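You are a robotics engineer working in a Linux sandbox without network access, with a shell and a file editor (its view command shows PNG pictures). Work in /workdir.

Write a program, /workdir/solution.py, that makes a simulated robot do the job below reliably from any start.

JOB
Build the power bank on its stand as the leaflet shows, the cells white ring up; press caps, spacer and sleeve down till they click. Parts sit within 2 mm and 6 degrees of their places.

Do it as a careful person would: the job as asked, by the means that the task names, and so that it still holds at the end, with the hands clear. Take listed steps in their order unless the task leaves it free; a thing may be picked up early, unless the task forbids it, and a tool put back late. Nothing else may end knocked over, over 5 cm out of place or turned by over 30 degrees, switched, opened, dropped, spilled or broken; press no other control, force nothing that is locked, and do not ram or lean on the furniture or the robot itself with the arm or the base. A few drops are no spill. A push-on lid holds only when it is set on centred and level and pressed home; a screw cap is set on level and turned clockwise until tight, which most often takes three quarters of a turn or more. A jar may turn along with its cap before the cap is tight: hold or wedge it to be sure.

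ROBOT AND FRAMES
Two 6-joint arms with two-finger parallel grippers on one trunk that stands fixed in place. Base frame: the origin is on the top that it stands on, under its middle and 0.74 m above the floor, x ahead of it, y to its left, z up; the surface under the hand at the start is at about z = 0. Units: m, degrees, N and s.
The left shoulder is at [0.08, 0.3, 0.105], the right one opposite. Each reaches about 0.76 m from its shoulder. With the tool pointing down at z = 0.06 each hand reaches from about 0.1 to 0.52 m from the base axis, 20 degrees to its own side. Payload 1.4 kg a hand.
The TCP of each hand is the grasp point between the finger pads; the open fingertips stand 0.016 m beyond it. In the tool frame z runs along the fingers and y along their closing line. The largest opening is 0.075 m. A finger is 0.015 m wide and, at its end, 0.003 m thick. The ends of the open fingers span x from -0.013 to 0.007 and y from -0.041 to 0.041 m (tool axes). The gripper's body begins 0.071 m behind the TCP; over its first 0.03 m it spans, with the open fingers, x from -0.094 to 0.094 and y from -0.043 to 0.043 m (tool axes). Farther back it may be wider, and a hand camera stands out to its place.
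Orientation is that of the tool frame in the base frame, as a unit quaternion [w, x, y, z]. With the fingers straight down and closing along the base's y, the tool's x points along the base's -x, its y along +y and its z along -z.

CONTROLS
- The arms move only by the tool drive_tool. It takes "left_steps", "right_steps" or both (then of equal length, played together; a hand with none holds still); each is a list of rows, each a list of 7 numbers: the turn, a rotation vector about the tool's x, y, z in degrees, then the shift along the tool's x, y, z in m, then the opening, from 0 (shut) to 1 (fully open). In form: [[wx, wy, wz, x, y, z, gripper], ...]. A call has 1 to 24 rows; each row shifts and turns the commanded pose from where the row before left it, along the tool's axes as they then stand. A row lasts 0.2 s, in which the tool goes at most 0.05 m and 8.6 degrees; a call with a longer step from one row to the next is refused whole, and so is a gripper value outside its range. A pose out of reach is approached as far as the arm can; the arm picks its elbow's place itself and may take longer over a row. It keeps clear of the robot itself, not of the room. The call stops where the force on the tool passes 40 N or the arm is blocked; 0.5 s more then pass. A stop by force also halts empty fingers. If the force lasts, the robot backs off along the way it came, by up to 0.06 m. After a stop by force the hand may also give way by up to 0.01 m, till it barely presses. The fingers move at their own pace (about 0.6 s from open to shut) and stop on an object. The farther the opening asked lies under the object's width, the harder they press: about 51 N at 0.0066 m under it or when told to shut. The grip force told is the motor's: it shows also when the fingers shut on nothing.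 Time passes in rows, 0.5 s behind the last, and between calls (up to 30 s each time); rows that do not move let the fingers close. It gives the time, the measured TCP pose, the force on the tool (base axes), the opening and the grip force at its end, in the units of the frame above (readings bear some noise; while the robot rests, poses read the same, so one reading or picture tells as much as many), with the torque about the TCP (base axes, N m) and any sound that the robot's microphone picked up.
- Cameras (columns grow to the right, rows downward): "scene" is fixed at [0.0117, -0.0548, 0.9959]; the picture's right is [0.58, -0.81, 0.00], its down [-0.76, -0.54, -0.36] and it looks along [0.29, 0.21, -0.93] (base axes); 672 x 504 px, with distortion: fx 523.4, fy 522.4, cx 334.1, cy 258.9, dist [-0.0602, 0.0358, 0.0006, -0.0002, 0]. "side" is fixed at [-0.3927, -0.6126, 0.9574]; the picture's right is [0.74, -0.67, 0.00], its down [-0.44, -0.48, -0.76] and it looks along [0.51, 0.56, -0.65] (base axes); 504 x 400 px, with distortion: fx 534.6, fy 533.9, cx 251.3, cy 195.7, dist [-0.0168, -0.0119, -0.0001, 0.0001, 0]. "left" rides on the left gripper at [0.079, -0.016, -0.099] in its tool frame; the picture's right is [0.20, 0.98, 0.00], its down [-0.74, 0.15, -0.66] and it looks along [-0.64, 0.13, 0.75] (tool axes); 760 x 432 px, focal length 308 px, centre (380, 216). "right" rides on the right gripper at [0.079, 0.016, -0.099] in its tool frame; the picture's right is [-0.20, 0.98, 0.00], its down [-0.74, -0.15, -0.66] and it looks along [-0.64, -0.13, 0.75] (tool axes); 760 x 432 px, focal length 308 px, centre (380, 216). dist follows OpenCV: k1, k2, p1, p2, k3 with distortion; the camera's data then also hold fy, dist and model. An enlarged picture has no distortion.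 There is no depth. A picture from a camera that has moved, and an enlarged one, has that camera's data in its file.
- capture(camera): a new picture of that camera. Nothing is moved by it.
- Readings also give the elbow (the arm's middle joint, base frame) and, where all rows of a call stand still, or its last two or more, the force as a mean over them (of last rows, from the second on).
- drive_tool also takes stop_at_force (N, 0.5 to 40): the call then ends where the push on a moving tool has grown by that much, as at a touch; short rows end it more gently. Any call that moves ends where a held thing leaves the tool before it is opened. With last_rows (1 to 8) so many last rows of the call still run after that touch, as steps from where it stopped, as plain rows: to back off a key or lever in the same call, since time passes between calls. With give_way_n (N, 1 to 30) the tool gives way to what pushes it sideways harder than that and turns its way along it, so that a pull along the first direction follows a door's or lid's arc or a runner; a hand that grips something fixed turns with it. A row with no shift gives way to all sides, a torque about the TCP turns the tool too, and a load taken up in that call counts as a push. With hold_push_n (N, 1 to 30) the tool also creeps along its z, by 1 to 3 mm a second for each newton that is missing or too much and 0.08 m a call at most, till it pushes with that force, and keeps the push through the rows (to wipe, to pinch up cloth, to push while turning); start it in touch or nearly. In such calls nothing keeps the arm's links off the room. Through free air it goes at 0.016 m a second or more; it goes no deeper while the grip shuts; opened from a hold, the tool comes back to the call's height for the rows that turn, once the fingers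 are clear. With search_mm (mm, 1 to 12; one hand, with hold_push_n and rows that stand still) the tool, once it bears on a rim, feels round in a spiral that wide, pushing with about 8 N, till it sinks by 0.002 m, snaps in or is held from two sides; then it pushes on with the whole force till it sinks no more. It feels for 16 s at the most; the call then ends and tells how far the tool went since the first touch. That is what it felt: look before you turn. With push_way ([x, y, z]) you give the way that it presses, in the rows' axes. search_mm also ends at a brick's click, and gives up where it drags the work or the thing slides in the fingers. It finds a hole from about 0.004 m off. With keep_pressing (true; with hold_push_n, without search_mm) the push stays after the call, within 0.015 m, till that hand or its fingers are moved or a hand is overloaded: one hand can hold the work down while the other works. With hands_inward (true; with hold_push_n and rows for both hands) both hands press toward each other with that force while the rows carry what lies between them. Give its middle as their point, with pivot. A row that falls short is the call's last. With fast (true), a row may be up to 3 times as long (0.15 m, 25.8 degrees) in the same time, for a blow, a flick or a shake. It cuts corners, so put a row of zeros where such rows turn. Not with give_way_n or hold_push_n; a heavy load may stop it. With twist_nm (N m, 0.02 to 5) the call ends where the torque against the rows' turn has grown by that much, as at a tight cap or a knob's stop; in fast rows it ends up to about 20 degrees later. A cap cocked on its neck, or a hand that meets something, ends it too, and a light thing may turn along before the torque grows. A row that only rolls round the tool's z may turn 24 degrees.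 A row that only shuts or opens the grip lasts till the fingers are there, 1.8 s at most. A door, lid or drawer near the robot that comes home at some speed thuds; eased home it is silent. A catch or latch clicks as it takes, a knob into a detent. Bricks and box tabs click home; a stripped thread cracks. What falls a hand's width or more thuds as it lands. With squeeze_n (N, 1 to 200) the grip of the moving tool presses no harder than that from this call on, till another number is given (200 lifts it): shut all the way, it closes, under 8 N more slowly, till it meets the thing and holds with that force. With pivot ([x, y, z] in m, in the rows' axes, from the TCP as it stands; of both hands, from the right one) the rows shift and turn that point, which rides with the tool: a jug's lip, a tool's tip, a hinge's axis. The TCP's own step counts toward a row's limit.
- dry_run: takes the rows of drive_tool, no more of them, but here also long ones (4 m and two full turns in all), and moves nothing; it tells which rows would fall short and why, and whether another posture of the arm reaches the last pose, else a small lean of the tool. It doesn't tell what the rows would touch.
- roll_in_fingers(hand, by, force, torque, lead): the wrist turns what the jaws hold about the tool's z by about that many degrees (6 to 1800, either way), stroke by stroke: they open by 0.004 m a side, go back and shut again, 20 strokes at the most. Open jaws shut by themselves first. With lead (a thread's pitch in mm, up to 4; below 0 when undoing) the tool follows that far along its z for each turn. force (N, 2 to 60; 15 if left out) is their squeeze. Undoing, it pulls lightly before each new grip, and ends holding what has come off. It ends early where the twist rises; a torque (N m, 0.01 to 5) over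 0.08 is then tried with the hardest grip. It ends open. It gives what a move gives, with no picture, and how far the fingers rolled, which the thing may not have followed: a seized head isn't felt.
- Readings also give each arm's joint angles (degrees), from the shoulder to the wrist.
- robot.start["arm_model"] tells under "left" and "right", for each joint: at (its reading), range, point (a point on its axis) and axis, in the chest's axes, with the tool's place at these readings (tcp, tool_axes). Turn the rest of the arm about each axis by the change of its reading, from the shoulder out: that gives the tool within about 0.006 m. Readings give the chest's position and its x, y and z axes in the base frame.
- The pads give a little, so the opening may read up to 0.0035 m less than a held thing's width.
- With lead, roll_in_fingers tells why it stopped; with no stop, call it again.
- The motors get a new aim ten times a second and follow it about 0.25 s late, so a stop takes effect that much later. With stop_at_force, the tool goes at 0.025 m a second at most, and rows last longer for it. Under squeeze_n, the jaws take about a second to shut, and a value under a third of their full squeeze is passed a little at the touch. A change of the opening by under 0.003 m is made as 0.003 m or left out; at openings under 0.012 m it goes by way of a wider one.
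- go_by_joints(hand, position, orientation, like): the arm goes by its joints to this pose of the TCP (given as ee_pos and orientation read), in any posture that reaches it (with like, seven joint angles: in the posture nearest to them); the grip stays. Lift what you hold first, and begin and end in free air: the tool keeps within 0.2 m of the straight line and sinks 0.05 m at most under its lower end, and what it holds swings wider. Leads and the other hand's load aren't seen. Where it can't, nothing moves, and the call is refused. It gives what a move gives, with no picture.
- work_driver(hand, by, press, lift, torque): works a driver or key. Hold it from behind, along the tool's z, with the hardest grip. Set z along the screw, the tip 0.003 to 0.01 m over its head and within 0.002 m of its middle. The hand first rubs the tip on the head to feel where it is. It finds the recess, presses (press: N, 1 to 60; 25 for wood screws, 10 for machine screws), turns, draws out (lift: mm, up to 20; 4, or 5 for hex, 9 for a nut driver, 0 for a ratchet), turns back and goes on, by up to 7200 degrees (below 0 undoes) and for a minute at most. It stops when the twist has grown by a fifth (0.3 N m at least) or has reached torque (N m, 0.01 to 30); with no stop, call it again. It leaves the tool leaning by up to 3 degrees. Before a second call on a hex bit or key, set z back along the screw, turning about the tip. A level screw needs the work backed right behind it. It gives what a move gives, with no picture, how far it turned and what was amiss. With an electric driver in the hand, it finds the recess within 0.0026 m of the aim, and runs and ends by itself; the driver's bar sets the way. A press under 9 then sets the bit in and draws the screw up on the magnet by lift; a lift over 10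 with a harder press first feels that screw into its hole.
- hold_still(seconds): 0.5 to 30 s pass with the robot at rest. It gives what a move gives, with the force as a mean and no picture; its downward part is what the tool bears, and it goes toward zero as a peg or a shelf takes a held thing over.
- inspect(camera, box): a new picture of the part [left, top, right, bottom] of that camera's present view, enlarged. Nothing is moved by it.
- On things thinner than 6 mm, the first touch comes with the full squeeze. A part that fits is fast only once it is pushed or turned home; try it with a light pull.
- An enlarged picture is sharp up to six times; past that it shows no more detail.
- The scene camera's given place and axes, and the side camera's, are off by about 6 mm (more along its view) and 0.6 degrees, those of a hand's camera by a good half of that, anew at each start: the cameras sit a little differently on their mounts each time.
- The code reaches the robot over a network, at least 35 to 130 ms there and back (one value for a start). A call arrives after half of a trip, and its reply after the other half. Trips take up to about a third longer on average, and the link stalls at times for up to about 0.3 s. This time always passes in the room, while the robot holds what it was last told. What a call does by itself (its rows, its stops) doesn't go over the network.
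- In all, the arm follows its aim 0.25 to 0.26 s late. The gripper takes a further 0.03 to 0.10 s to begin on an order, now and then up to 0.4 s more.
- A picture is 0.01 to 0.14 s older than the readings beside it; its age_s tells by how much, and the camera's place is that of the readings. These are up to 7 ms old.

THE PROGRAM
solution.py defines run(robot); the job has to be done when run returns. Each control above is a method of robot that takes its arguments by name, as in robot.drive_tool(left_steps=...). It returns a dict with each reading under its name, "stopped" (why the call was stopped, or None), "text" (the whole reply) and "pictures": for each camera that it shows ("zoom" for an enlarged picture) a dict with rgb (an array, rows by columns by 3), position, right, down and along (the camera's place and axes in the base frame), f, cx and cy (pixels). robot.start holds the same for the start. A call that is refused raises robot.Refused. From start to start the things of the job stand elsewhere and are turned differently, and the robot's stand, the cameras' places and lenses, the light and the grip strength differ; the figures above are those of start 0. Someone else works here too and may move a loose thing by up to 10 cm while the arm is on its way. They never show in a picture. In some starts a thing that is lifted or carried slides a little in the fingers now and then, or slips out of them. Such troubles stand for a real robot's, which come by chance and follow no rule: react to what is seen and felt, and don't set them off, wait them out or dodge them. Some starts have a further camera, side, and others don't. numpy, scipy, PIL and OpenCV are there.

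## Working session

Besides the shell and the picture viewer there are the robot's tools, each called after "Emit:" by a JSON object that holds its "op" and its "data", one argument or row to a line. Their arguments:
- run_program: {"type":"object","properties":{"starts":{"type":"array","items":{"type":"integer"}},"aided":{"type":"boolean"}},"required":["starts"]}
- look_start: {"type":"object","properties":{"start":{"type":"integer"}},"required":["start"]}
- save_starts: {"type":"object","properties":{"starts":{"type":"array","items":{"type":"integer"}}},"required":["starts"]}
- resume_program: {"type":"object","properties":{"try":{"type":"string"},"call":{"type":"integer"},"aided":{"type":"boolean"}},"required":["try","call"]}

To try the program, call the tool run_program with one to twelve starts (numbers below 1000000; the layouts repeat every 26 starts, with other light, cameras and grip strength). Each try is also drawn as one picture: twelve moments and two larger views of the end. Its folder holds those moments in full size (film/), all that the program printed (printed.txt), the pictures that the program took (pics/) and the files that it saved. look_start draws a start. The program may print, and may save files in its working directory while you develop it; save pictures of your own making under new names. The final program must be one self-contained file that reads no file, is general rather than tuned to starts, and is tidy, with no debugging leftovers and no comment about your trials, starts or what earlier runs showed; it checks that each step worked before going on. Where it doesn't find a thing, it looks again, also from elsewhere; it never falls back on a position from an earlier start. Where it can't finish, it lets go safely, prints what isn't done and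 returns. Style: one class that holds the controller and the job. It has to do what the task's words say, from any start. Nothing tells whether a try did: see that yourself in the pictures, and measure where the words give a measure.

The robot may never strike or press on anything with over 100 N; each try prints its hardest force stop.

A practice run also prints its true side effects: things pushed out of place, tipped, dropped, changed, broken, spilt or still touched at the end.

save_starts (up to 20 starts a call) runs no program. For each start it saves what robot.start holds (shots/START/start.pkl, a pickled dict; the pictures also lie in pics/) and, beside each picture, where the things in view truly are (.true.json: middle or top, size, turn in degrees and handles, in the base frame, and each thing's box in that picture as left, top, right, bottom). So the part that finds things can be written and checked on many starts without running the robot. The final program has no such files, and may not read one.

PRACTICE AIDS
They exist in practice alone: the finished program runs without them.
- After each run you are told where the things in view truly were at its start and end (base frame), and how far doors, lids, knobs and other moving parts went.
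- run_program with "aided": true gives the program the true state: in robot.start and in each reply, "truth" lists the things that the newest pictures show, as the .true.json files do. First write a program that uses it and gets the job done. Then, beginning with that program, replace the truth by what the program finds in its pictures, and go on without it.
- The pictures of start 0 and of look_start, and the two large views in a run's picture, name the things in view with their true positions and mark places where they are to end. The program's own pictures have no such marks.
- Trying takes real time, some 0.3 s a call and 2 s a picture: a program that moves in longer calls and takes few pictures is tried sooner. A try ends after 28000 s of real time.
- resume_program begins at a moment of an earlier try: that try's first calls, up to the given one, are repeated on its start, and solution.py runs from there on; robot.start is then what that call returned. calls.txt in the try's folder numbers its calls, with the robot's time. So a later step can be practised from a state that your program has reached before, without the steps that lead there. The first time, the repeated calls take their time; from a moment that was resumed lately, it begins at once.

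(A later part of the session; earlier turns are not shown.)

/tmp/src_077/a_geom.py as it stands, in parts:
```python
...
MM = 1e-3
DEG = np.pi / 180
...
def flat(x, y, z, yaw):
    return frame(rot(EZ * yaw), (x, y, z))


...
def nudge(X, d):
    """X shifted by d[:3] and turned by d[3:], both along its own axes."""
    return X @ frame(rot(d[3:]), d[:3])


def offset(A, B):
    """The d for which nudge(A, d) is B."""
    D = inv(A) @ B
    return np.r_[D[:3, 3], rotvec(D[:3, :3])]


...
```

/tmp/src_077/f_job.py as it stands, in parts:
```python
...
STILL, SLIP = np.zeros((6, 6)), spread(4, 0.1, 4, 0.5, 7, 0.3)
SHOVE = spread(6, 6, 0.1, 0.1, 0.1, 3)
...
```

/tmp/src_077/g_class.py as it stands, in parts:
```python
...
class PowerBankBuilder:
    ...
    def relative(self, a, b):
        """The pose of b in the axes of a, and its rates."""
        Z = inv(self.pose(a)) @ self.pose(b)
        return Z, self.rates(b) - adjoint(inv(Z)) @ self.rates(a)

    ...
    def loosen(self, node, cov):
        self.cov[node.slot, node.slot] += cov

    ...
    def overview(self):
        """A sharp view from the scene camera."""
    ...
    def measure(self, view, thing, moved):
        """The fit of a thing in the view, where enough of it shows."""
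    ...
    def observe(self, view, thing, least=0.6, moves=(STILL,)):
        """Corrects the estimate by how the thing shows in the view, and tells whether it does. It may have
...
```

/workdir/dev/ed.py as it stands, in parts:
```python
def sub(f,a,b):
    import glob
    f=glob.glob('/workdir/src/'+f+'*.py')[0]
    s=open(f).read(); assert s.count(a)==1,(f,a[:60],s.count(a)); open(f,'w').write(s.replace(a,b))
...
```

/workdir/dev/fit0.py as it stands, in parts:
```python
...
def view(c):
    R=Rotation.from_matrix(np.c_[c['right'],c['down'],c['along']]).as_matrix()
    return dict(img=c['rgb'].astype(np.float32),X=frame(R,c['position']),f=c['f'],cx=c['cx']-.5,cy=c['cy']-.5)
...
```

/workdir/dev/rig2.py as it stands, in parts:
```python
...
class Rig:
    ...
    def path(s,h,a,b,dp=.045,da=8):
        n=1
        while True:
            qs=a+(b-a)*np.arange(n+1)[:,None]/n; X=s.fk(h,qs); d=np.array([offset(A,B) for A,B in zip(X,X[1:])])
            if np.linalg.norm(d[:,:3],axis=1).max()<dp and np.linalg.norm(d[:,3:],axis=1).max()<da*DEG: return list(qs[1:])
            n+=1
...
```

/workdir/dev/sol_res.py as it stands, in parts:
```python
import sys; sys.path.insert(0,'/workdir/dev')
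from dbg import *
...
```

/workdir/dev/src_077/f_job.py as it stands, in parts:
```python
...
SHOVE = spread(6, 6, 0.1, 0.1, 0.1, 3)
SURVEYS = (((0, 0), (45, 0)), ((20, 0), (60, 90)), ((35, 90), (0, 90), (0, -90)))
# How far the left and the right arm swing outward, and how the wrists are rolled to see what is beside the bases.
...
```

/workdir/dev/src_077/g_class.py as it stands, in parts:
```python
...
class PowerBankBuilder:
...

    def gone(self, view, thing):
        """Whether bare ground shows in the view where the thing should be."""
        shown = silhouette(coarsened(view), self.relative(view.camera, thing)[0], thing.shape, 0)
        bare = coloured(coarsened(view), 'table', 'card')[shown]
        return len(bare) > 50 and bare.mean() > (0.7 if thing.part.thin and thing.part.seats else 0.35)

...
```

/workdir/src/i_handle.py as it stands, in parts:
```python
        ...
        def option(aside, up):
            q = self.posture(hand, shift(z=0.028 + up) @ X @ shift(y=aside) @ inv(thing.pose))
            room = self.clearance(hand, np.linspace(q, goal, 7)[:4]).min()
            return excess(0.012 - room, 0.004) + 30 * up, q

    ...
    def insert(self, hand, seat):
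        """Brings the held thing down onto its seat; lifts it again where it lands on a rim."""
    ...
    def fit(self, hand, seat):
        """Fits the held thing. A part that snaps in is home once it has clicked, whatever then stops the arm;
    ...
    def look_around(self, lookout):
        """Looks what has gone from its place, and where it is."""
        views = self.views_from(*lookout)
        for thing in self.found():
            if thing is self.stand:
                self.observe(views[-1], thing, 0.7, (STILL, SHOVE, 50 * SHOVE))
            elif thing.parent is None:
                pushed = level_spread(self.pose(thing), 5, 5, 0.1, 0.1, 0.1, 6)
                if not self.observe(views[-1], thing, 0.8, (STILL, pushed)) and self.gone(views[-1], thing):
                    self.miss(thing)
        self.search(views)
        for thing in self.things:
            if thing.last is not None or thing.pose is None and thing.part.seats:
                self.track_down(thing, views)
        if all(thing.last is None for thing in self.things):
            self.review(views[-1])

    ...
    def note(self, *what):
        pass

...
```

```bash
cd /workdir && sed -n 1,408p src/d_vision.py
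```

```text
# ---------------------------------------------------------------- pictures

TABLE_COLOUR = np.array([85.0, 125.0, 104.0], np.float32)


def table_gain(rgb):
    """Gains that bring the green table top to its usual colour; None where it doesn't show."""
    r, g, b = (colours := rgb[::4, ::4].reshape(-1, 3).astype(np.float32)).T
    table = colours[(g > 1.3 * r) & (g > 1.06 * b) & (b > 1.05 * r) & (g < 2.6 * r) & (g > 40) & (g < 250)]
    if len(table) < 0.04 * len(colours):
        return None
    lit = table[table[:, 1] >= np.median(table[:, 1])]
    return TABLE_COLOUR / np.median(lit, axis=0)


def camera_pose(picture):
    axes = np.c_[picture['right'], picture['down'], picture['along']]
    return frame(Rotation.from_matrix(axes).as_matrix(), picture['position'])


def pixels(view, points):
    """Where points in the camera's axes lie in the view."""
    return points[..., :2] / np.maximum(points[..., 2:], 1e-3) * view.f + view.centre


def rays(view, where):
    where = (np.asarray(where, float) - view.centre) / view.f
    return np.concatenate([where, np.ones_like(where[..., :1])], -1)


def inside(view, where, border=0):
    height, width = view.image.shape[:2]
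    return np.all((where >= border) & (where <= [width - 1 - border, height - 1 - border]), -1)


def sample(image, where):
    where = np.asarray(where, np.float32)
    return cv2.remap(image, where[..., 0], where[..., 1], cv2.INTER_LINEAR, borderMode=cv2.BORDER_REPLICATE)


def shrunk(view, factor):
    if factor <= 1:
        return view
    image = cv2.resize(view.image, None, fx=1 / factor, fy=1 / factor, interpolation=cv2.INTER_AREA)
    return Record(image=image, f=view.f / factor, centre=(view.centre + 0.5) / factor - 0.5)


def coarsened(view):
    """The view at the size at which its colours are read."""
    if not hasattr(view, 'coarse'):
        view.coarse = shrunk(view, view.f / 1050)
    return view.coarse


def cropped(view, where, margin):
    low = np.maximum(where.min(0) - margin, 0).astype(int)
    high = (where.max(0) + margin).astype(int)
    return Record(image=view.image[low[1]:high[1], low[0]:high[0]], f=view.f, centre=view.centre - low)


def outline(view, X, shape, step, blockers=()):
    """Points on the edges that the shape shows from pose X in the camera's axes, about a step of pixels
    apart, with their outward normals in the picture, their colour weights and the share that is in sight.
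    Blockers are (pose in the camera's axes, model, margin)."""
    eye = inv(X)[:3, 3]
    lines = [(points, weights, k, True) for k, (points, weights) in enumerate(shape.bodies) if weights]
    lines += [(points, weights, 0, False) for points, weights in shape.loops
              if (eye[2] > points[0, 2]) == (points[0, 2] > 0)]
    found = []
    for points, weights, owner, hull in lines:
        seen = apply(X, points)
        where = pixels(view, seen)
        a = cv2.convexHull(where.astype(np.float32), returnPoints=False)[:, 0] if hull else np.arange(len(points))
        b = np.roll(a, -1)
        along = where[b] - where[a]
        length = np.linalg.norm(along, axis=1) + 1e-9
        count = int(np.clip(length.sum() / step, 10, 400))
        run = (np.arange(count) + 0.5) * length.sum() / count
        k = np.searchsorted(np.cumsum(length), run)
        t = 1 + (run - np.cumsum(length)[k]) / length[k]
        t = (t * seen[a[k], 2] / (t * seen[a[k], 2] + (1 - t) * seen[b[k], 2]))[:, None]
        sense = np.sign(np.sum(where[a, 0] * where[b, 1] - where[a, 1] * where[b, 0]))
        found.append(np.c_[points[a[k]] * (1 - t) + points[b[k]] * t, sense * unit(along[k])[:, ::-1] * [1, -1],
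                           np.tile(weights, (count, 1)), np.full(count, owner)])
    found = np.vstack(found)
    points, owner = found[:, :3], found[:, 8]
    shown = np.ones(len(points), bool)
    probes = points + unit(points - eye) * (0.03 if shape.plain else -MM)
    for k, bounds in enumerate(shape.bounds):
        shown &= (owner == k) | ~hidden(eye, probes, bounds, 0.15 * MM)
    seen = apply(X, points)
    clear = shown & inside(view, pixels(view, seen), 4) & (seen[:, 2] > 0.02)
    for Y, other, margin in blockers:
        ends = apply(inv(Y), seen - unit(seen) * (2.5 * margin + 0.5 * MM))
        for bounds in other.bounds:
            clear &= ~hidden(inv(Y)[:3, 3], ends, bounds, margin)
    found = found[clear]
    return found[:, :3], found[:, 3:5], found[:, 5:8], clear.sum() / max(shown.sum(), 1)


def edge_offsets(view, where, normals, weights, reach):
    """How far along each normal the best edge of the wanted colour lies, and whether there is one."""
    span = np.arange(-reach - 3, reach + 4)
    line = where[:, None] + span[None, :, None] * normals[:, None]
    aside = 1.5 * (normals[:, ::-1] * [-1, 1])[:, None]
    profile = np.einsum('ijk,ik->ij', sum(sample(view.image, line + k * aside) for k in (-1, 0, 1)) / 3, weights)
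    fall = (profile[:, :-4] + 2 * profile[:, 1:-3] - 2 * profile[:, 3:-1] - profile[:, 4:]) / 6
    span = span[3:-3]
    peak = (fall[:, 1:-1] >= fall[:, :-2]) & (fall[:, 1:-1] >= fall[:, 2:])
    score = np.where(peak, fall[:, 1:-1] * np.exp(-0.5 * (span / (0.8 * reach)) ** 2), -1)
    i, j = np.arange(len(where)), score.argmax(1)
    before, best, after = fall[i, j], fall[i, j + 1], fall[i, j + 2]
    fine = np.clip(0.5 * (before - after) / np.minimum(before - 2 * best + after, -1e-6), -0.5, 0.5)
    return span[j] + fine, (score[i, j] > 0) & (best > 3)


def pixel_rates(view, X, points, normals):
    """How far edge points move along their normals in the picture as the pose is nudged."""
    seen = apply(X, points)
    g = np.c_[normals, -np.sum(normals * seen[:, :2], 1) / seen[:, 2]] * view.f / seen[:, 2:] @ X[:3, :3]
    return np.c_[g, np.cross(points, g)]


def rough_pose(view, X, shape, prior, blockers):
    """The best match of the outline among poses that the prior allows, and the step of that search in pixels."""
    middle = (shape.low + shape.high) / 2
    rates = pixel_rates(view, X, np.tile(middle, (2, 1)), np.eye(2))
    scatter = rates @ prior @ rates.T
    reach = min(3 * np.sqrt(np.linalg.eigvalsh(scatter)[-1]) + 3, 300)
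    factor = max(1.0, reach / 18)
    small = shrunk(view, factor)
    smooth = cv2.GaussianBlur(small.image, (0, 0), 0.9)
    slopes = [cv2.Sobel(smooth, -1, 1, 0) / -8, cv2.Sobel(smooth, -1, 0, 1) / -8]
    span = np.arange(-round(reach / factor), round(reach / factor) + 1)
    moves = np.stack(np.meshgrid(span, span), -1).reshape(-1, 2)
    unlikely = 0.02 * np.sum(moves @ np.linalg.inv(scatter / factor ** 2 + np.eye(2)) * moves, 1)
    toward = unit(X[:3, :3].T @ apply(X, middle))
    radius = (shape.high - shape.low)[:2].max() / 2 * small.f / X[2, 3]

    def tries(sigma):
        count = min(int(2.5 * sigma * radius / 2 + 0.5), 5)
        return np.linspace(-2.5 * sigma, 2.5 * sigma, 2 * count + 1) if count else [0.0]

    best = (-np.inf, X, moves[0] * 0)
    variances, axes = np.linalg.eigh(prior[3:, 3:])
    for angle, scale in itertools.product(tries(np.sqrt(variances[-1])),
                                          tries(np.sqrt(toward @ prior[:3, :3] @ toward) / X[2, 3])):
        Y = nudge(X, np.r_[toward * scale * X[2, 3], axes[:, -1] * angle])
        points, normals, weights, _ = outline(small, Y, shape, max(2, radius / 9), blockers)
        if len(points) < 6:
            continue
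        where = pixels(small, apply(Y, points))[:, None] + moves
        score = np.zeros(len(moves))
        for w in np.unique(weights, axis=0):
            these = np.all(weights == w, 1)
            fall = sum(sample(slope @ w.astype(np.float32), where[these]) * normals[these, k, None]
                       for k, slope in enumerate(slopes))
            score += np.clip(fall, -3, 6).sum(0)
        score = score / len(points) - unlikely
        if score.max() > best[0]:
            best = (score.max(), Y, moves[score.argmax()])
    _, Y, move = best
    ray = unit(apply(Y, middle))
    swing = frame(rot(np.cross(ray, unit(rays(small, pixels(small, ray) + move)))))
    d = offset(X, Y) + prior @ rates.T @ np.linalg.solve(scatter + 1e-3 * np.eye(2), move * factor)
    Z = nudge(X, d)
    Z[:3, 3] += unit(apply(swing @ Y, middle)) * np.linalg.norm(apply(Z, middle)) - apply(Z, middle)
    return Z, factor


def fit_pose(view, X, shape, prior, blockers=()):
    """Fits the shape's edges to the view, starting from the expected pose X with its covariance. Gives the
    pose, the information that the picture holds about it, its pull against the expectation and the surprise in
    that, the matched share of the edges in sight, and the share that is in sight; None where next to nothing is."""
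    points, normals, _, _ = outline(view, X, shape, 12, blockers)
    if len(points) < 5:
        return None
    rates = pixel_rates(view, X, points, normals)
    reach = 2.5 * np.sqrt(np.sum(rates @ prior * rates, 1).mean())
    view = cropped(view, pixels(view, apply(X, shape.corners)), 3 * reach + 20)
    Y = X
    if reach > 9:
        Y, factor = rough_pose(view, X, shape, prior, blockers)
        reach = 4 * factor
    stiffness = np.linalg.inv(prior)
    for reach in (max(reach, 4), max(reach / 1.5, 4), max(reach / 2.5, 3), max(reach / 4, 3), 3):
        level = shrunk(view, reach / 7)
        reach = int(round(min(reach, 7)))
        points, normals, weights, share = outline(level, Y, shape, 4, blockers)
        if len(points) < 8:
            return None
        where = pixels(level, apply(Y, points))
        offsets, good = edge_offsets(level, where, normals, weights, reach)
        goal = where + offsets[:, None] * normals
        for _ in range(3):
            miss = np.sum((goal - pixels(level, apply(Y, points))) * normals, 1)
            rates = pixel_rates(level, Y, points, normals)
            w = good / (1 + (miss / (0.35 * reach)) ** 2) ** 2 * min(1.0, 60 / len(points))
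            information = rates.T @ (rates * w[:, None])
            Y = nudge(Y, np.linalg.solve(information + stiffness, rates.T @ (w * miss) + stiffness @ offset(Y, X)))
    close = max(1.2, 0.3 * MM * view.f / Y[2, 3])
    pull = stiffness @ offset(X, Y)
    return Record(pose=Y, information=information, pull=pull, surprise=pull @ offset(X, Y),
                  match=np.mean(good & (np.abs(miss) < close)), share=share, count=len(points))


def cell_end(view, X):
    """Which end of a cell shows where the pose X has its top: 1 for the white ring round the nub, -1 for the
    plain metal one, and 0 where it faces away."""
    where = pixels(view, apply(X, [disc(radius, 64.3) for radius in np.linspace(2.5, 5.8, 10)]))
    if unit(inv(X)[:3, 3] - EZ * 0.064)[2] < 0.2 or not inside(view, where).all():
        return 0
    white = sample(view.image, where).min(-1)
    return np.sign(np.median(np.ptp(white, axis=0)) / white.mean() - 0.15)


def mosaic(whole, tiles, zoom):
    """One undistorted view from enlarged pictures of the same camera, evened out in brightness."""
    height, width = np.multiply(whole['rgb'].shape[:2], zoom)
    view = Record(image=np.zeros((height, width, 3), np.float32), f=whole['f'] * zoom,
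                  centre=np.array([whole['cx'], whole['cy']]) * zoom - 0.5)
    gain = table_gain(whole['rgb'])
    gain = np.ones(3) if gain is None else gain
    for tile in tiles:
        k = view.f / tile['f']
        move = np.c_[np.eye(2) * k, view.centre - k * (np.array([tile['cx'], tile['cy']]) - 0.5)]
        rgb = tile['rgb'].astype(np.float32)
        same = cv2.warpAffine(whole['rgb'], np.c_[np.eye(2) * zoom / k, (0.5 * (zoom - 1) - move[:, 2]) / k],
                              rgb.shape[1::-1], borderMode=cv2.BORDER_REPLICATE)
        rgb *= (gain * np.median((same[::6, ::6] + 1.0) / (rgb[::6, ::6] + 1.0))).astype(np.float32)
        cv2.warpAffine(rgb, move, (int(width), int(height)), view.image, borderMode=cv2.BORDER_TRANSPARENT)
    return view


# ---------------------------------------------------------------- finding things

# Ranges of log(red / green), log(blue / green) and brightness.
COLOURS = {
    'table': ((-0.56, -0.24), (-0.3, -0.09), (35, 255)),
    'card': ((0.03, 0.24), (-0.33, -0.1), (45, 230)),
    'bin': ((0.7, 2.5), (-0.45, 0.25), (30, 400)),
    'stand': ((-0.17, -0.035), (0.02, 0.16), (50, 170)),
    'holder': ((-0.12, 0.12), (-0.12, 0.12), (0, 80)),
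    'foot cap': ((-0.2, 0.2), (-0.25, 0.2), (0, 62)),
    'plate': ((0.26, 0.65), (-0.55, -0.17), (60, 400)),
    'spacer': ((-0.1, 0.09), (-0.14, 0.02), (105, 400)),
    'cell': ((0.05, 0.8), (0.35, 1.3), (35, 400)),
    'bridge': ((0.8, 2.5), (-0.45, 0.25), (55, 400)),
    'board': ((-1.3, -0.45), (-0.7, -0.31), (35, 200)),
    'sleeve': ((-1.6, -0.25), (0.17, 1.0), (25, 400)),
    'top cap': ((-0.07, 0.05), (-0.045, 0.06), (100, 400)),
    'dust cap': ((0.42, 1.0), (-1.6, -0.65), (70, 400)),
}
BENCH = np.array([[-0.1, -0.62], [0.64, 0.82]])


def coloured(view, *names):
    """Mask of the pixels that have one of the named colours."""
    if not hasattr(view, 'tints'):
        r, g, b = cv2.split(cv2.GaussianBlur(view.image, (0, 0), 0.8) + 1)
        view.tints = cv2.merge([np.log(r / g), np.log(b / g), np.maximum(np.maximum(r, g), b)])
    return np.any([cv2.inRange(view.tints, *np.transpose(COLOURS[name])) for name in names], 0)


def cleaned(mask, size):
    """The mask, as bytes, without the specks that are under so many pixels wide."""
    return cv2.morphologyEx(mask.astype(np.uint8), cv2.MORPH_OPEN, np.ones((size, size), np.uint8))


def lookup(view, mask, points):
    """The mask's value at points given in the camera's axes; 0 outside the view."""
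    scale = view.f / np.maximum(points[..., 2], 1e-3)
    u, v = (np.rint(points[..., k] * scale + view.centre[k]).astype(int) for k in (0, 1))
    within = (u >= 0) & (v >= 0) & (u < mask.shape[1]) & (v < mask.shape[0]) & (points[..., 2] > 0.02)
    return within * mask[v * within, u * within]


def likely_places(view, eye, kind, rest, count):
    """Places at which the resting thing's colour fills its outline and the bench shows round it, best first."""
    to_camera = inv(eye)
    corners = apply(rest, MODELS[kind].corners)
    low, high = corners.min(0), corners.max(0)
    size = (high - low)[:2] / 2
    heights = (0.8 * high[2], 0.45 * high[2]) if high[2] > 0.04 else (high[2],)
    scale = view.f / max(eye[2, 3], 0.1)
    kernel = cv2.getStructuringElement(cv2.MORPH_ELLIPSE, (2 * int(scale * min(0.013, size.min() * 1.15)) + 1,) * 2)
    ground = coloured(view, 'card') if low[2] > 0.01 and kind != 'stand' else coloured(view, 'card', 'table')
    tinted = coloured(view, kind)
    if kind == 'cell':  # from above, little but its white top shows
        own = (cv2.dilate(tinted.astype(np.uint8), kernel) > 0) & ~ground
    else:
        own = cv2.morphologyEx(cleaned(tinted, 1 if kind == 'spacer' else 2), cv2.MORPH_CLOSE, kernel) > 0
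    way = rays(view, np.argwhere(own[::2, ::2])[:, ::-1] * 2) @ eye[:3, :3].T
    way = way[way[:, 2] < -0.1]
    pitch = np.clip(size.min() / 3, 3 * MM, 7 * MM)
    spots = np.rint((eye[:2, 3] + way[:, :2] * (heights[0] - eye[2, 3]) / way[:, 2:]) / pitch)
    spots = np.unique(spots @ [1, 1j]) * pitch
    spots = np.c_[spots.real, spots.imag, np.zeros(len(spots))]
    spots = spots[np.all((spots[:, :2] > BENCH[0]) & (spots[:, :2] < BENCH[1]), 1)]
    square = np.stack(np.meshgrid(np.linspace(-0.85, 0.85, 6), np.linspace(-0.7, 0.7, 3)), -1).reshape(-1, 2)
    border = np.array([(x, y) for x in np.linspace(-1, 1, 5) for y in (-1, 0, 1) if max(abs(x), abs(y)) == 1])
    within = np.vstack([np.c_[square * size, np.full(len(square), z)] for z in heights])
    around = [np.c_[border * (size + 7 * MM), np.full(len(border), z)] for z in (low[2], high[2])]
    yaws = np.arange(0, np.pi, 10 * DEG) if size.max() > 1.2 * size.min() else np.zeros(1)
    scores = np.zeros((len(spots), len(yaws)))
    middles = apply(to_camera, spots)[:, None].astype(np.float32)
    for k, yaw in enumerate(yaws):
        R = to_camera[:3, :3] @ rot(EZ * yaw)
        clear = np.any([lookup(view, ground, middles + ring @ R.T) for ring in around], 0).mean(1)
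        some = clear > 0.3
        spill = np.all([lookup(view, tinted, middles[some] + ring @ R.T) for ring in around], 0).mean(1)
        scores[some, k] = (lookup(view, own, middles[some] + within @ R.T).mean(1) - spill) * (0.3 + 0.7 * clear[some])
    places = []
    while len(places) < count and scores.size and scores.max() > 0.3:
        i, k = np.unravel_index(scores.argmax(), scores.shape)
        places.append(flat(*spots[i], yaws[k]))
        scores[np.linalg.norm(spots - spots[i], axis=1) < max(size.max(), 0.017)] = 0
    return places


def covered(view, patches, margin):
    """Mask of the pixels within a margin of convex patches: (points in the camera's axes, whether it is filled)."""
    mask = np.zeros(view.image.shape[:2], np.uint8)
    for points, filled in patches:
        if points[:, 2].min() > 0.03:
            hull = cv2.convexHull(np.rint(pixels(view, points)).astype(np.int32))
            cv2.polylines(mask, [hull], True, 1, int(2 * margin * view.f / points[:, 2].mean()) + 1)
            if filled:
                cv2.fillConvexPoly(mask, hull, 1)
    return mask > 0


def silhouette(view, X, shape, margin):
    """Mask of the pixels within a margin of a shape that has the pose X in the camera's axes."""
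    return covered(view, [(apply(X, shape.corners), True)], margin)


def grown(mask, by):
    """The mask widened by so many pixels."""
    return cv2.distanceTransform((~mask).astype(np.uint8), cv2.DIST_L2, 3) <= by


def colour_votes(view, kind, explained, scale):
    """How much each pixel speaks for a thing of that kind: its colour does, unless the patch is too wide or
    is explained by something else, and bare ground speaks against it. The scale is in pixels to the metre."""
    size = (MODELS[kind].high - MODELS[kind].low) * scale
    own = cleaned(coloured(view, kind) & ~explained, 2) > 0
    gap, wide = min(0.011 * scale, 0.45 * size[1]), 0.8 * np.linalg.norm(np.sort(size)[:2])
    own = ~grown(~grown(own, gap), gap)
    own &= ~grown(~grown(~own, wide), 1.5 * wide)
    return np.where(own, 1, np.where(coloured(view, 'table', 'card'), -1, -0.25 * ~explained)).astype(np.float32)


def skin(shape, dice, count=120):
    """Points all over a shape, counted from its middle, and the outward area that each stands for."""
    hull = ConvexHull(shape.corners - shape.middle)
    corners = hull.points[hull.simplices]
    areas = np.linalg.norm(np.cross(corners[:, 1] - corners[:, 0], corners[:, 2] - corners[:, 0]), axis=1) / 2
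    faces = np.searchsorted(np.cumsum(areas), (np.arange(count) + 0.5) * areas.sum() / count)
    return np.einsum('ij,ijk->ik', dice.dirichlet(np.ones(3), count), corners[faces]), hull.equations[faces, :3] / count


def likely_poses(sights, shape, rests, region, apart):
    """Poses, however tilted, in which a shape covers the most votes of all the sights, with their merits, best
    first. A sight is a view, its camera's pose and its votes; the region is a box for the shape's middle."""
    dice = np.random.default_rng(0)
    points, areas = np.float32(skin(shape, dice))

    def merit(turns, middles):
        R = np.float32(np.swapaxes(turns.as_matrix(), 1, 2))
        where, facing = points @ R + np.float32(middles[:, None]), areas @ R
        lowest, outside = where[..., 2].min(1), np.abs(middles - middles.clip(*region)).sum(1)
        total = -(np.minimum(lowest, 0) / 0.02) ** 2 - 0.5 * np.abs(lowest) - 10 * outside
        for view, eye, votes in sights:
            ray = where - np.float32(eye[:3, 3])
            shown = np.maximum(-np.sum(facing * unit(ray), -1), 0)
            total += np.sum(shown * lookup(view, votes, ray @ np.float32(eye[:3, :3])), 1)
        return total

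    middles = [region.mean(0)]
    for view, eye, votes in sights:
        way = rays(view, dice.permutation(np.argwhere(votes > 0))[:, ::-1]) @ eye[:3, :3].T
        way = np.tile(way[way[:, 2] < -0.2], (1 + 4000 // (len(way) + 1), 1))
        heights = region[0, 2] + np.ptp(region[:, 2]) * dice.random((len(way), 1)) ** 2
        spots = eye[:3, 3] + way * (heights - eye[2, 3]) / way[:, 2:]
        middles += list(spots[np.all(spots == spots.clip(*region), 1)][:4000])
    middles = np.array(middles)
    turns = (Rotation.from_euler('xyz', dice.normal(0, [0.15, 0.15, 20], middles.shape))
             * Rotation.from_matrix(dice.choice(rests, len(middles))[:, :3, :3]))
    scores, chosen = merit(turns, middles), []
    for _ in range(32):
        chosen.append(scores.argmax())
        scores[np.linalg.norm(middles - middles[chosen[-1]], axis=1) < 0.04] -= 0.03
        scores[chosen[-1]] = -np.inf
    turns, middles, parents = turns[chosen], middles[chosen], np.repeat(np.arange(32), 40)
    for scale in np.geomspace(1, 0.06, 22):
        jumps = dice.normal(0, scale, (len(parents), 6)) * dice.random((len(parents), 6)) ** 2
        jumps[::40] = 0
        turns = Rotation.from_rotvec(0.7 * jumps[:, 3:]) * turns[parents]
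        middles = middles[parents] + 0.025 * jumps[:, :3]
        scores = merit(turns, middles)
        best = np.arange(32) * 40 + scores.reshape(32, 40).argmax(1)
        best = best[np.argsort(-scores[best])]
        turns, middles, scores = turns[best], middles[best], scores[best]
    return [(frame(turns[k].as_matrix(), middles[k]) @ shift(*-shape.middle), scores[k]) for k in range(32)
            if np.all(np.linalg.norm(middles[:k] - middles[k], axis=1) > apart)]
```

```bash
cd /workdir && cat src/c_shapes.py; grep -n "def crowding" -A32 src/h_plan.py; grep -n "def strain" -A30 src/h_plan.py; sed -n 1,200p dev/dbg.py | cut -c1-200 | head -150
```

```text
# ---------------------------------------------------------------- the parts

def model(bodies, loops=(), plain=False):
    """A thing as convex bodies and level loops on the first of them. Each comes with the colour
    weights under which its inside is brighter than its surroundings (None: its outline is unused).
    The bodies of a plain thing don't show against each other."""
    corners = np.vstack([points for points, _ in bodies])
    rounding = (corners.max(0)[:2].sum() - corners[:, :2].sum(1).max()) / (2 - np.sqrt(2))
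    return Record(bodies=bodies, loops=loops, plain=plain, bounds=[planes(points) for points, _ in bodies],
                  corners=corners[ConvexHull(corners).vertices], low=corners.min(0), high=corners.max(0),
                  middle=(corners.min(0) + corners.max(0)) / 2, rounding=rounding)


def jaws(width):
    """Both fingers and the gripper's body in the tool's axes."""
    tip = [(5.8, 0, 16), (-4.6, 0, 16), (7, 1.7, 15.4), (6.8, 2.73, 15), (-4.6, 2, 15.4),
           (5, 0, -3), (-21.3, 0, -3), (6.8, 5.9, -3), (-19, 4, -3)]
    root = [(7.5, 0, -2), (-21, 0, -2), (7.5, 6.5, -2), (-21, 6.5, -2), (-55, 0, -32),
            (7.5, 0, -57), (-95, 0, -45), (-95, 30, -45), (7.5, 31, -45), (7.5, 31, -57)]
    return model([((np.array(points) * MM + EY * (width / 2 + 0.18 * MM)) * [1, side, 1], weights)
                  for points, weights in ((tip, DARK), (root, None)) for side in (1, -1)] +
                 [(slab(104, 90, 1, -80, -56, x=-43, steps=1), None)])


def board(port_weights):
    return model([(slab(101.8, 18.5, 5.8, 0, 1.6), (-1, 0.7, -0.2))] +
                 [(slab(14.2, 6.6, 0.3, 1.6, 10.2, 0, x, steps=1), port_weights) for x in PORTS],
                 [(disc(1.85, 1.6, x), (1, -0.6, 0)) for x in PINS] +
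                 [(rounded(12.6, 5, 0.1, 10.2, x, steps=1), DARK) for x in PORTS])


DARK, LIGHT = (-0.25, -0.45, -0.3), (0.7, -0.1, 0.4)
ROW = np.arange(-2, 3) * 21.0
PINS, PORTS = (-47.0, 47.0), (-26.0, 26.0)
MODELS = {
    'stand': model([(slab(150.1, 80.1, 5.4, 13.4, 13.8), (-0.1, -0.9, 1))],
                   [(rounded(121, 37.4, 16.4, 17), (0.5, 0.5, 0)),
                    (rounded(114.8, 30.8, 13.1, 16.5), (-0.5, -0.5, 0))]),
    'holder': model([(slab(167.4, 43, 3, 0, 16), DARK)],
                    [(disc(11, 16, x, steps=8, phase=0.5), DARK) for x in ROW * 32 / 21]),
    'foot cap': model([(np.vstack([slab(113.4, 29.4, 12.6, 0, 4.5, 0.6), slab(109.6, 26, 11, 5, 9.8, 0.3)]),
                        (-0.4, -0.4, -0.2))]),
    'plate': model([(slab(105.2, 21.4, 8.8, 0, 1.2), (1, -0.6, -0.4))] +
                   [(np.vstack([disc(5.8, 1.2, x), disc(5.2, 3, x)]), (-0.9, 0.1, 0.8)) for x in ROW]),
    'spacer': model([(slab(106.2, 22.2, 8.9, 0, 22, 0.25, steps=3), LIGHT)],
                    [(disc(9.8, 22, x, steps=12, phase=0.5), DARK) for x in ROW]),
    'cell': model([(np.vstack([disc(8.7, 0), disc(9.2, 0.5), disc(9.2, 63.4), disc(8.9, 63.8)]), (0.5, -1, 0.6)),
                   (np.vstack([disc(4.1, 64), disc(4.1, 65)]), None)], [(disc(7.33, 64.2), (0, 1, 0))]),
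    'bridge': model([(slab(109.6, 25.4, 10.7, 0, 10.3, 1), (1, -1, 0))],
                    [(rounded(6.2, 12.2, 1, 10.4, x), (0, 0.5, 0.5)) for x in ROW]),
    'board': board(None),
    'sleeve': model([(slab(113.4, 29.4, 12.6, 0, 86), (-0.4, -0.6, 1))] +
                    [(slab(60.4, 0.1, 0.01, 35.7, 54, y=y, steps=1), (0.6, 0, -0.6)) for y in (-14.65, 14.65)],
                    [(rounded(111, 27, 11.4, z), (0.3, 0, -1)) for z in (0, 86)]),
    'top cap': model([(slab(113.4, 29.4, 12.6, 3.2, 7, 0.45), (1, -0.6, 0.2)), (slab(109.6, 26, 11, 0, 3.2), None)],
                     [(rounded(15.4, 7.4, 0.1, z, x, steps=1), DARK) for x in PORTS for z in (0, 7)] +
                     [(disc(4.5, 7.5), DARK), (rounded(109.6, 26, 11, 0), LIGHT)]),
    'dust cap': model([(slab(20, 12, 2.6, 5, 9, 0.4), (1, -0.4, -0.6)), (slab(13.7, 6, 0.5, 0, 5), (1, -0.4, -0.6))],
                      plain=True),
}
FALLEN_MODELS = {**MODELS, 'board': board(LIGHT)}  # the walls of the ports are only bright when they face up
CARD_HEIGHT, RIB = 5 * MM, model([(slab(82, 12, 0.1, 5, 13, steps=1), None)])
21:    def crowding(self, X, rise, costs, near, widths, margin=0.0):
22-        """The costs of the tool poses X, raised for the lack of room round the hand when it is so wide open."""
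23-        limit = min(150, costs.min() + 50)
24-        for hand, cost in zip(self.hands, costs):
25-            usable = cost < limit
26-            for width in np.unique(np.broadcast_to(widths, cost.shape)[usable]):
27-                these = usable & (widths == width)
28-                q = np.stack([inverse(hand.base, shift(z=z) @ X[these]) for z in {0, rise}]) - hand.error.sum(0)
29-                room = self.clearance(hand, q, near, width).min(0) - margin
30-                cost[these] += excess(0.004 - room, 0.004) + excess(-room, 0.002)
31-            cost[~usable] += 300
32-        return costs
33-
34-    def free_seats(self, part):
35-        """The seats that a kind of part has still to fill, each both ways round."""
36-        filled = [t.seat[0, 3] for t in self.built(part.kind)]
37-        return np.array([seat @ flip for seat in part.seats if seat[0, 3] not in filled for flip in FLIPS])
38-
39-    def seat_costs(self, thing):
40-        """The free seats, and their costs by hand and grip. A row fills toward the camera."""
41-        part, seats = thing.part, self.free_seats(thing.part)
42-        filled = np.array([t.seat[0, 3] for t in self.built(part.kind)])
43-        X = self.pose(self.stand) @ seats[:, None] @ part.grips[part.fitting]
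44-        costs = np.full((2, len(seats), len(part.grips)), np.inf)
45-        costs[..., part.fitting] = self.crowding(X, part.lead, self.strain(X, part.lead + 0.012),
46-                                                 self.built() + [thing], part.widths[part.fitting])
47-        for k, seat in enumerate(seats):
48-            ahead = -seat[0, 0] * (filled - seat[0, 3]) > 0
49-            behind = -seat[0, 0] * (seats[::2, 0, 3] - seat[0, 3]) < 0
50-            costs[:, k] += (3 * ahead.any() + behind.sum()) * (part.kind == 'cell')
51-        return seats, costs
52-
53-    def table_room(self, thing, places, floor=0.0):
13:    def strain(self, X, rise):
14-        """For each hand, how awkward it is to work at the poses X."""
15-        lowest = (X[..., 2, :3] @ HAND_CORNERS.T).min(-1) + X[..., 2, 3]
16-        shared = (np.arccos(np.clip(-X[..., 2, 2], -1, 1)) / (22 * DEG)) ** 2 + excess(0.012 - lowest, 0.002)
17-        radii = [np.linalg.norm(X[..., :2, 3] - hand.base[:2], axis=-1) for hand in self.hands]
18-        return np.array([shared + self.joint_costs(hand, X, rise) + excess(0.17 - r, 0.04) + excess(r - 0.33, 0.12)
19-                         for hand, r in zip(self.hands, radii)])
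20-
21-    def crowding(self, X, rise, costs, near, widths, margin=0.0):
22-        """The costs of the tool poses X, raised for the lack of room round the hand when it is so wide open."""
23-        limit = min(150, costs.min() + 50)
24-        for hand, cost in zip(self.hands, costs):
25-            usable = cost < limit
26-            for width in np.unique(np.broadcast_to(widths, cost.shape)[usable]):
27-                these = usable & (widths == width)
28-                q = np.stack([inverse(hand.base, shift(z=z) @ X[these]) for z in {0, rise}]) - hand.error.sum(0)
29-                room = self.clearance(hand, q, near, width).min(0) - margin
30-                cost[these] += excess(0.004 - room, 0.004) + excess(-room, 0.002)
31-            cost[~usable] += 300
32-        return costs
33-
34-    def free_seats(self, part):
35-        """The seats that a kind of part has still to fill, each both ways round."""
36-        filled = [t.seat[0, 3] for t in self.built(part.kind)]
37-        return np.array([seat @ flip for seat in part.seats if seat[0, 3] not in filled for flip in FLIPS])
38-
39-    def seat_costs(self, thing):
40-        """The free seats, and their costs by hand and grip. A row fills toward the camera."""
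41-        part, seats = thing.part, self.free_seats(thing.part)
42-        filled = np.array([t.seat[0, 3] for t in self.built(part.kind)])
43-        X = self.pose(self.stand) @ seats[:, None] @ part.grips[part.fitting]
from lib import *
import lib,os
U=np.array([MM]*3+[DEG]*3)
class Counter:
    def __init__(s,robot,n=0): s._r=robot; s.n=n; s.start=robot.start; s.Refused=robot.Refused; s.last=robot.start; s.truth={}
    def __getattr__(s,k):
        f=getattr(s._r,k)
        def g(**kw):
            s.n+=1; r=f(**kw)
            if r.get('truth'): s.seen=r['truth']
            if 'text' in r and k not in('inspect','capture'):
                t=[l for l in r['text'].split('\n') if not l.startswith(('left_','right_','chest','clock','truth','stops so far')) and 'allow a turn' not in l]
                if any(t): LOG('   TEXT',' | '.join(t)[:300])
            return r
        return g
_log=[None]
def LOG(*a):
    if _log[0] is None: _log[0]=open('log.txt','w')
    print(*a,file=_log[0],flush=True)
def f2(a,n=2): return '['+' '.join(f'{x:.{n}f}' for x in np.ravel(a))+']'
def pack(v): return Record(**{**{k:x for k,x in v.__dict__.items() if k not in('tints','coarse')},'image':cv2.imencode('.jpg',np.clip(v.image*.8,0,255).astype(np.uint8),[1,97,cv2.IMWRITE_JPEG_SAMPLING
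class Dev(PowerBankBuilder):
    keep=True
    def __init__(s,robot):
        super().__init__(Counter(robot)); s.obs=[]
    def note(s,what,*a):
        n=s.robot.n
        if what in('observe','fingers','adopt'):
            view,thing,Z,fit,good=a
            LOG(n,what,thing.kind,getattr(view.camera,'name','kept'),'f%d'%view.f,'OK' if good else 'NO',*(['None'] if fit is None else ['m%.2f s%.2f'%(fit.match,fit.share),f2(offset(Z,fit.pose)/U,1)]
            if s.keep and view.image.shape[0]<1000:
                if not hasattr(view,'id'):
                    view.id=len(glob.glob('view*.jpg')); cv2.imwrite('view%03d.jpg'%view.id,np.clip(view.image[...,::-1]*.8,0,255).astype(np.uint8),[1,96])
                with open('obs.pkl','ab') as f: pickle.dump(dict(n=n,id=view.id,f=view.f,centre=view.centre,kind=thing.kind,Z=Z,fit=fit,good=good,held=any(thing.parent is h for h in s.hands),built=get
                    blockers=[(Y,next((k for k in MODELS if MODELS[k] is m),None) or m.bodies[0][0][0,1]*2-.00036,g) for Y,m,g in (s.blockers(view,thing,Z) if what!='fingers' else [])]),f)
        elif what=='closeup':
            if s.keep:
                s.views=[pack(v) for v in a[1]+a[2]+a[3]]; s.extra=(s.things.index(a[0]) if False else [t is a[0] for t in s.things].index(True),a[4],s.true(a[0])); s.snap('close%d'%n); s.views=None
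        elif what=='route': LOG(n,'route',a[0].name,'%.1f'%(a[1]*1e3),f2(np.array(a[2])[:,:3]/DEG,0))
        elif what=='plan':
            l=a[0]; g=s.pose(l.thing)@l.turn@l.grip@l.skew; LOG(n,'PLAN',l.thing.kind,f2(s.pose(l.thing)[:3,3]*1e3,0),'tilt %.0f'%(tilt_of(s.pose(l.thing))/DEG),l.hand.name,'w%.0f'%(l.width*1e3),'skew
        elif what=='misfit': LOG(n,what,a[0].kind,f2(a[1]/U,1),'F',f2([s.push(h) for h in s.hands if h.held],1))
        elif what=='done': s.tell(a[0].kind); s.snap('%s%d'%(a[0].kind.replace(' ',''),len(s.built(a[0].kind))))
        else: LOG(n,what,*[x.kind if hasattr(x,'kind') else f2(x/U) if np.shape(x)==(6,) else f2(x*1e3,0) if np.shape(x)==(3,) else '%.2f'%(x*1e3) if isinstance(x,float) else x for x in a])
    def follow(s,hand,goals,scatter=2.,**o):
        r0=hand.read
        try: super().follow(hand,goals,scatter,**o)
        finally: LOG(s.robot.n,'   mv',hand.name[0],len(goals),'t%.0f'%s.reading['clock'],'d',f2((goals[-1]-r0)/DEG,1),'miss',f2((hand.read-goals[-1])/DEG),'F',f2(s.reading[hand.name+'_contact_force']
    def send(s,hand,aims,**o):
        r0,a0=hand.read,hand.aim
        try: super().send(hand,aims,**o)
        finally:
            if s.keep:
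                with open('moves.pkl','ab') as f: pickle.dump(dict(n=s.robot.n,hand=hand.name,r0=r0,a0=a0,aims=np.array(aims),r1=hand.read,held=hand.held and hand.held.kind,F=s.reading[hand.name+'_con
    def search(s,views):
        if not isinstance(s.robot,Record):
            s.views=[pack(v) for v in views]
            s.snap('search%d'%s.robot.n); s.views=None
        return super().search(views)
    def true(s,t):
        T=[u for u in getattr(s.robot,'seen',None) or [] if KIND.get(u['name'])==t.kind]
        if not T or t.pose is None: return None
        c=apply(s.pose(t),t.shape.middle); u=min(T,key=lambda u:np.linalg.norm(c-u['centre']))
        LOG('   TRUTH',t.kind,f2(np.array(u['centre'])*1e3,0),'z',u['foot_top_z'],'yaw',u['yaw'],'tilt',u.get('tilt'),'| est',f2(c*1e3,0),'yaw %.0f tilt %.0f'%(yaw_of(s.pose(t))/DEG,tilt_of(s.pose(t))
    def identify(s,t,*a):
        r=super().identify(t,*a); LOG(s.robot.n,'IDENT',r); s.true(t); return r
    def tell(s,*kinds):
        T=getattr(s.robot,'seen',None)
        if not T: return
        st=[t for t in T if 'stand' in t['name']]
        if st: s.tstand=st[0]
        S=inv(flat(*s.tstand['centre'][:2],0,s.tstand['yaw']*DEG))
        for t in T:
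            c=apply(S,t['centre'])
            if KIND.get(t['name']) in kinds and np.linalg.norm(c[:2])<.07: LOG('   TRUE',KIND[t['name']],f2(c*1e3,1),t['foot_top_z'],'yaw',(t['yaw']-s.tstand['yaw']+90)%180-90,'tilt',t.get('tilt'))
    def snap(s,tag):
        r=s.robot; s.robot=None; sb=s.__dict__.pop('setbacks',None); s.n=r.n; fl=s.field; s.field=None; rd=s.reading; s.reading={k:v for k,v in rd.items() if k!='pictures'}
        pickle.dump(s.__dict__,open(f'state_{tag}.pkl','wb')); s.robot=r; s.setbacks=sb; s.field=fl; s.reading=rd; LOG('SNAP',tag,r.n)
    @classmethod
    def load(c,robot,path):
        s=c.__new__(c); s.__dict__=pickle.load(open(path,'rb')); s.robot=Counter(robot,s.n) if robot else Record(n=0)
        s.setbacks=(Trouble,np.linalg.LinAlgError)+((robot.Refused,) if robot else ())
        for t in s.things:
            t.shape=MODELS[t.kind]; t.part=PARTS[t.kind]
            if not hasattr(t,'seat'): t.seat=np.eye(4) if t.kind=='stand' else None if not t.built else min((x@F for x in t.part.seats for F in FLIPS),key=lambda X:np.abs(X-t.pose).sum())
        if not any(t.kind=='holder' for t in s.things): s.things.insert(7,s.new_node('holder',None,None,np.eye(6),shape=MODELS['holder'],part=PARTS['holder'],seat=None,last=None))
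        s.__dict__.setdefault('ribs',[]); s.__dict__.setdefault('bins',np.zeros(COLUMNS.shape[:2],bool)); s.__dict__.setdefault('clicked',False); s.__dict__.setdefault('troubles',np.zeros(16,int)); s.
        for t in s.things: t.__dict__.setdefault('last',None); t.__dict__.setdefault('tried',[]); t.__dict__.setdefault('strayed',False)
        for h in s.hands:
            h.__dict__.setdefault('anchored',True)
            if not hasattr(h,'lag_cov'): h.lag_cov=np.tile(np.diag([0.3 * DEG, 0.15 * DEG]) ** 2, (6, 1, 1))
        for v in getattr(s,'views',None) or []: v.image=cv2.imdecode(v.image,1).astype(np.float32)/.8
        if not robot: s.keep=False
        elif 'left_joint angles' in robot.start:
            old=s.reading; s.reading=robot.start
            d=max(np.abs(s.joints(h.name)-h.read).max()/DEG+100*abs(s.width(h)-old[h.name+'_width'])*5 for h in s.hands); LOG('LOAD diff %.2f'%d)
            assert d<2,'replay diverged %.1f'%d
            s.take_reading(robot.start)
        else: s.reading=dict(s.reading)
        return s

class Dropper(Dev):
    """opens the fingers somewhere on a carry"""
    chance=0.; rng=np.random.default_rng()
    def send(s,hand,aims,**o):
        who=[sys._getframe(k).f_code.co_name for k in (1,2,3,4) ]
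        if hand.held and s.chance and ('rise' in who or 'travel' in who) and s.rng.random()<(s.chance*.25 if 'rise' in who else s.chance):
            k=s.rng.integers(min(3,len(aims)-1),len(aims)); rows=[]; keep=hand.opening; s.chance=0
            X=forward(hand.base,np.array([hand.aim]+list(aims[:k+2])))
            for j,(A,B) in enumerate(zip(X,X[1:])):
                d=offset(A,B); rows.append([*(d[3:]/DEG).tolist(),*d[:3].tolist(),(keep if j<k-1 else s.width(hand)+.005)/.075])
            for f in range(0,len(rows),24): s.take_reading(s.robot.drive_tool(**{hand.name+'_steps':rows[f:f+24]}))
            hand.aim=aims[:k+2][-1]; hand.opening=s.width(hand); LOG(s.robot.n,'INJECT',who[2:],k,len(aims),s.reading['text'].count('thud'))
            s.lose(hand); raise Trouble('injected drop')
        return super().send(hand,aims,**o)
    only=None
    def loose(s,part): return [s.only] if s.only is not None else super().loose(part)

class Camp(Dev):
    """full build in which the fingers open by chance on a carry"""
    p=.3; where=None; rng=np.random.default_rng(); last_drop=None
    def take(s,hand,thing,*a):
        super().take(hand,thing,*a)
        p=s.p*(.5 if thing.kind=='cell' else 1)*(.3 if s.last_drop is thing else 1)
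        s.where=s.rng.choice(['rise','travel','align'],p=[.2,.55,.25]) if s.rng.random()<p else None
    def send(s,hand,aims,**o):
        who=[sys._getframe(k).f_code.co_name for k in (1,2,3,4)]
        if hand.held and s.where in who and (s.where!='rise' or 'pick' in who):
            k=s.rng.integers(min(3,len(aims)-1),len(aims)); rows=[]; keep=hand.opening; s.where=None; s.last_drop=hand.held
            X=forward(hand.base,np.array([hand.aim]+list(aims[:k+2])))
            for j,(A,B) in enumerate(zip(X,X[1:])):
                d=offset(A,B); rows.append([*(d[3:]/DEG).tolist(),*d[:3].tolist(),(keep if j<k-1 else s.width(hand)+.004)/.075])
            for f in range(0,len(rows),24):
                s.take_reading(s.robot.drive_tool(**{hand.name+'_steps':rows[f:f+24]}))
                if s.reading['stopped']: break
            hand.aim=aims[:k+2][-1]
            if s.reading['stopped']: hand.aim,hand.anchored=hand.read,False
            hand.opening=s.width(hand); LOG(s.robot.n,'INJECT',hand.held.kind,who[2:],k,len(aims))
            s.reading=dict(s.reading,text='left the tool'); s.lose(hand); raise Trouble('injected drop')
        return super().send(hand,aims,**o)
    def build(s):
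        s.snap('survey'); s.troubles+=6; super().build()
```

```bash
cd /workdir && cat dev/ed.py && grep -n "def flat" -A4 src/a_geom.py && grep -n "def offset" -A8 src/a_geom.py && grep -n "def nudge" -A6 src/a_geom.py && cat > /tmp/e1.py <<'EOF'
import sys; sys.path.insert(0,'/workdir/dev')
from ed import *
sub('g','''    def gone(self, view, thing):
''','''    def find_stand(self, view):
        """Observes the stand in an overview. Where it fits clearly better some way off, it has been moved there,
        with all that is built on it."""
        def rated(X):
            stand.pose = X
            if not (fit := self.measure(view, stand, 2 * SHOVE)):
                return Record(score=0, pose=X)
            move = offset(self.relative(view.camera, stand)[0], fit.pose)
            return Record(score=fit.match * min(fit.share / 0.5, 1), pose=nudge(X, move * [1, 1, 0, 0, 0, 1]))

        stand, home = self.stand, self.stand.pose
        best = Record(score=max(rated(home).score + 0.15, 0.68), pose=home)
        if best.score < 0.95:
            options = sorted((rated(home @ move) for move in STAND_MOVES), key=lambda option: option.score)
            best = max([best] + [rated(option.pose) for option in options[-4:]], key=lambda option: option.score)
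        stand.pose = best.pose
        self.note('stand', best.score / 1000, offset(home, best.pose))
        if best.pose is not home:
            self.loosen(stand, SHOVE)
        return self.observe(view, stand, 0.65, (STILL, SHOVE))

    def gone(self, view, thing):
''')
sub('f','''SURVEYS = (''','''STAND_MOVES = [flat(x * MM, y * MM, 0, yaw * DEG) for x, y in itertools.product(range(-120, 121, 40), repeat=2)
               for yaw in (0, -25, 25) if np.hypot(x, y) < 130]
SURVEYS = (''')
sub('i','''                self.observe(views[-1], thing, 0.7, (STILL, SHOVE, 50 * SHOVE))
''','''                self.find_stand(views[-1])
''')
EOF
python3 /tmp/e1.py && cd dev && export OMP_NUM_THREADS=1 && nproc && (timeout 550 python3 moved.py 24 | tail -30)
```

```text
def sub(f,a,b):
    import glob
    f=glob.glob('/workdir/src/'+f+'*.py')[0]
    s=open(f).read(); assert s.count(a)==1,(f,a[:60],s.count(a)); open(f,'w').write(s.replace(a,b))
def between(f,a,z,b):
    """replace from the start of a up to (not including) z"""
    import glob
    f=glob.glob('/workdir/src/'+f+'*.py')[0]
    s=open(f).read(); assert s.count(a)==1,(f,a[:60],s.count(a)); i=s.index(a); j=s.index(z,i+1) if z else len(s); open(f,'w').write(s[:i]+b+s[j:])
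45:def flat(x, y, z, yaw):
46-    return frame(rot(EZ * yaw), (x, y, z))
47-
48-
49-def inv(X):
62:def offset(A, B):
63-    """The d for which nudge(A, d) is B."""
64-    D = inv(A) @ B
65-    return np.r_[D[:3, 3], rotvec(D[:3, :3])]
66-
67-
68-def adjoint(X):
69-    """Carries a small shift and turn from the axes of X to those that X is given in."""
70-    R, p = X[:3, :3], X[:3, 3]
57:def nudge(X, d):
58-    """X shifted by d[:3] and turned by d[3:], both along its own axes."""
59-    return X @ frame(rot(d[3:]), d[:3])
60-
61-
62-def offset(A, B):
63-    """The d for which nudge(A, d) is B."""
1
060_start130 1016 built 13 m0.80 s0.72 + - + + 9.8s
060_start132 535 built 12 m0.83 s0.62 + - + + 8.1s
060_start148 694 built 12 m0.92 s0.71 + + + + 7.6s
060_start150 533 built 12 m0.91 s0.61 + + + + 8.3s
060_start152 1031 built 13 m0.55 s0.72 (-) - - - 8.0s
060_start152 858 built 13 m0.43 s0.72 (-) - - - 8.3s
060_start154 1267 built 13 m0.95 s0.71 + + + + 9.6s
060_start155 534 built 12 m0.98 s0.64 + - + + 9.0s
061_start113 409 built 1 m0.74 s0.99 + + + + 6.7s
061_start114 195 built 1 m0.86 s0.88 + + + + 6.0s
061_start114 900 built 1 m0.88 s0.87 + - + + 7.0s
061_start117 168 built 1 m0.95 s1.00 + - + + 5.3s
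061_start118 1028 built 1 m0.87 s0.88 + + + + 5.4s
061_start118 402 built 1 m0.89 s0.87 + + + + 5.6s
061_start151 134 built 1 m0.83 s0.88 + + + + 5.3s
061_start74 530 built 1 m0.33 s0.87 (-) - - - 5.3s
064_start71 137 built 0 m0.55 s1.00 (-) - - - 5.7s
065_start201 124 built 0 m0.88 s1.00 + WRONG - + 4.7s
068_start167 498 built 13 m0.96 s0.62 + - + + 8.6s
075_start225 128 built 2 m0.85 s0.89 + - + + 6.2s
0 {'+': 16, '(-)': 4}
0.03 {'WRONG': 1, '+': 8, '-': 11}
0.06 {'+': 15, '-': 5}
0.1 {'+': 16, '-': 4}
```

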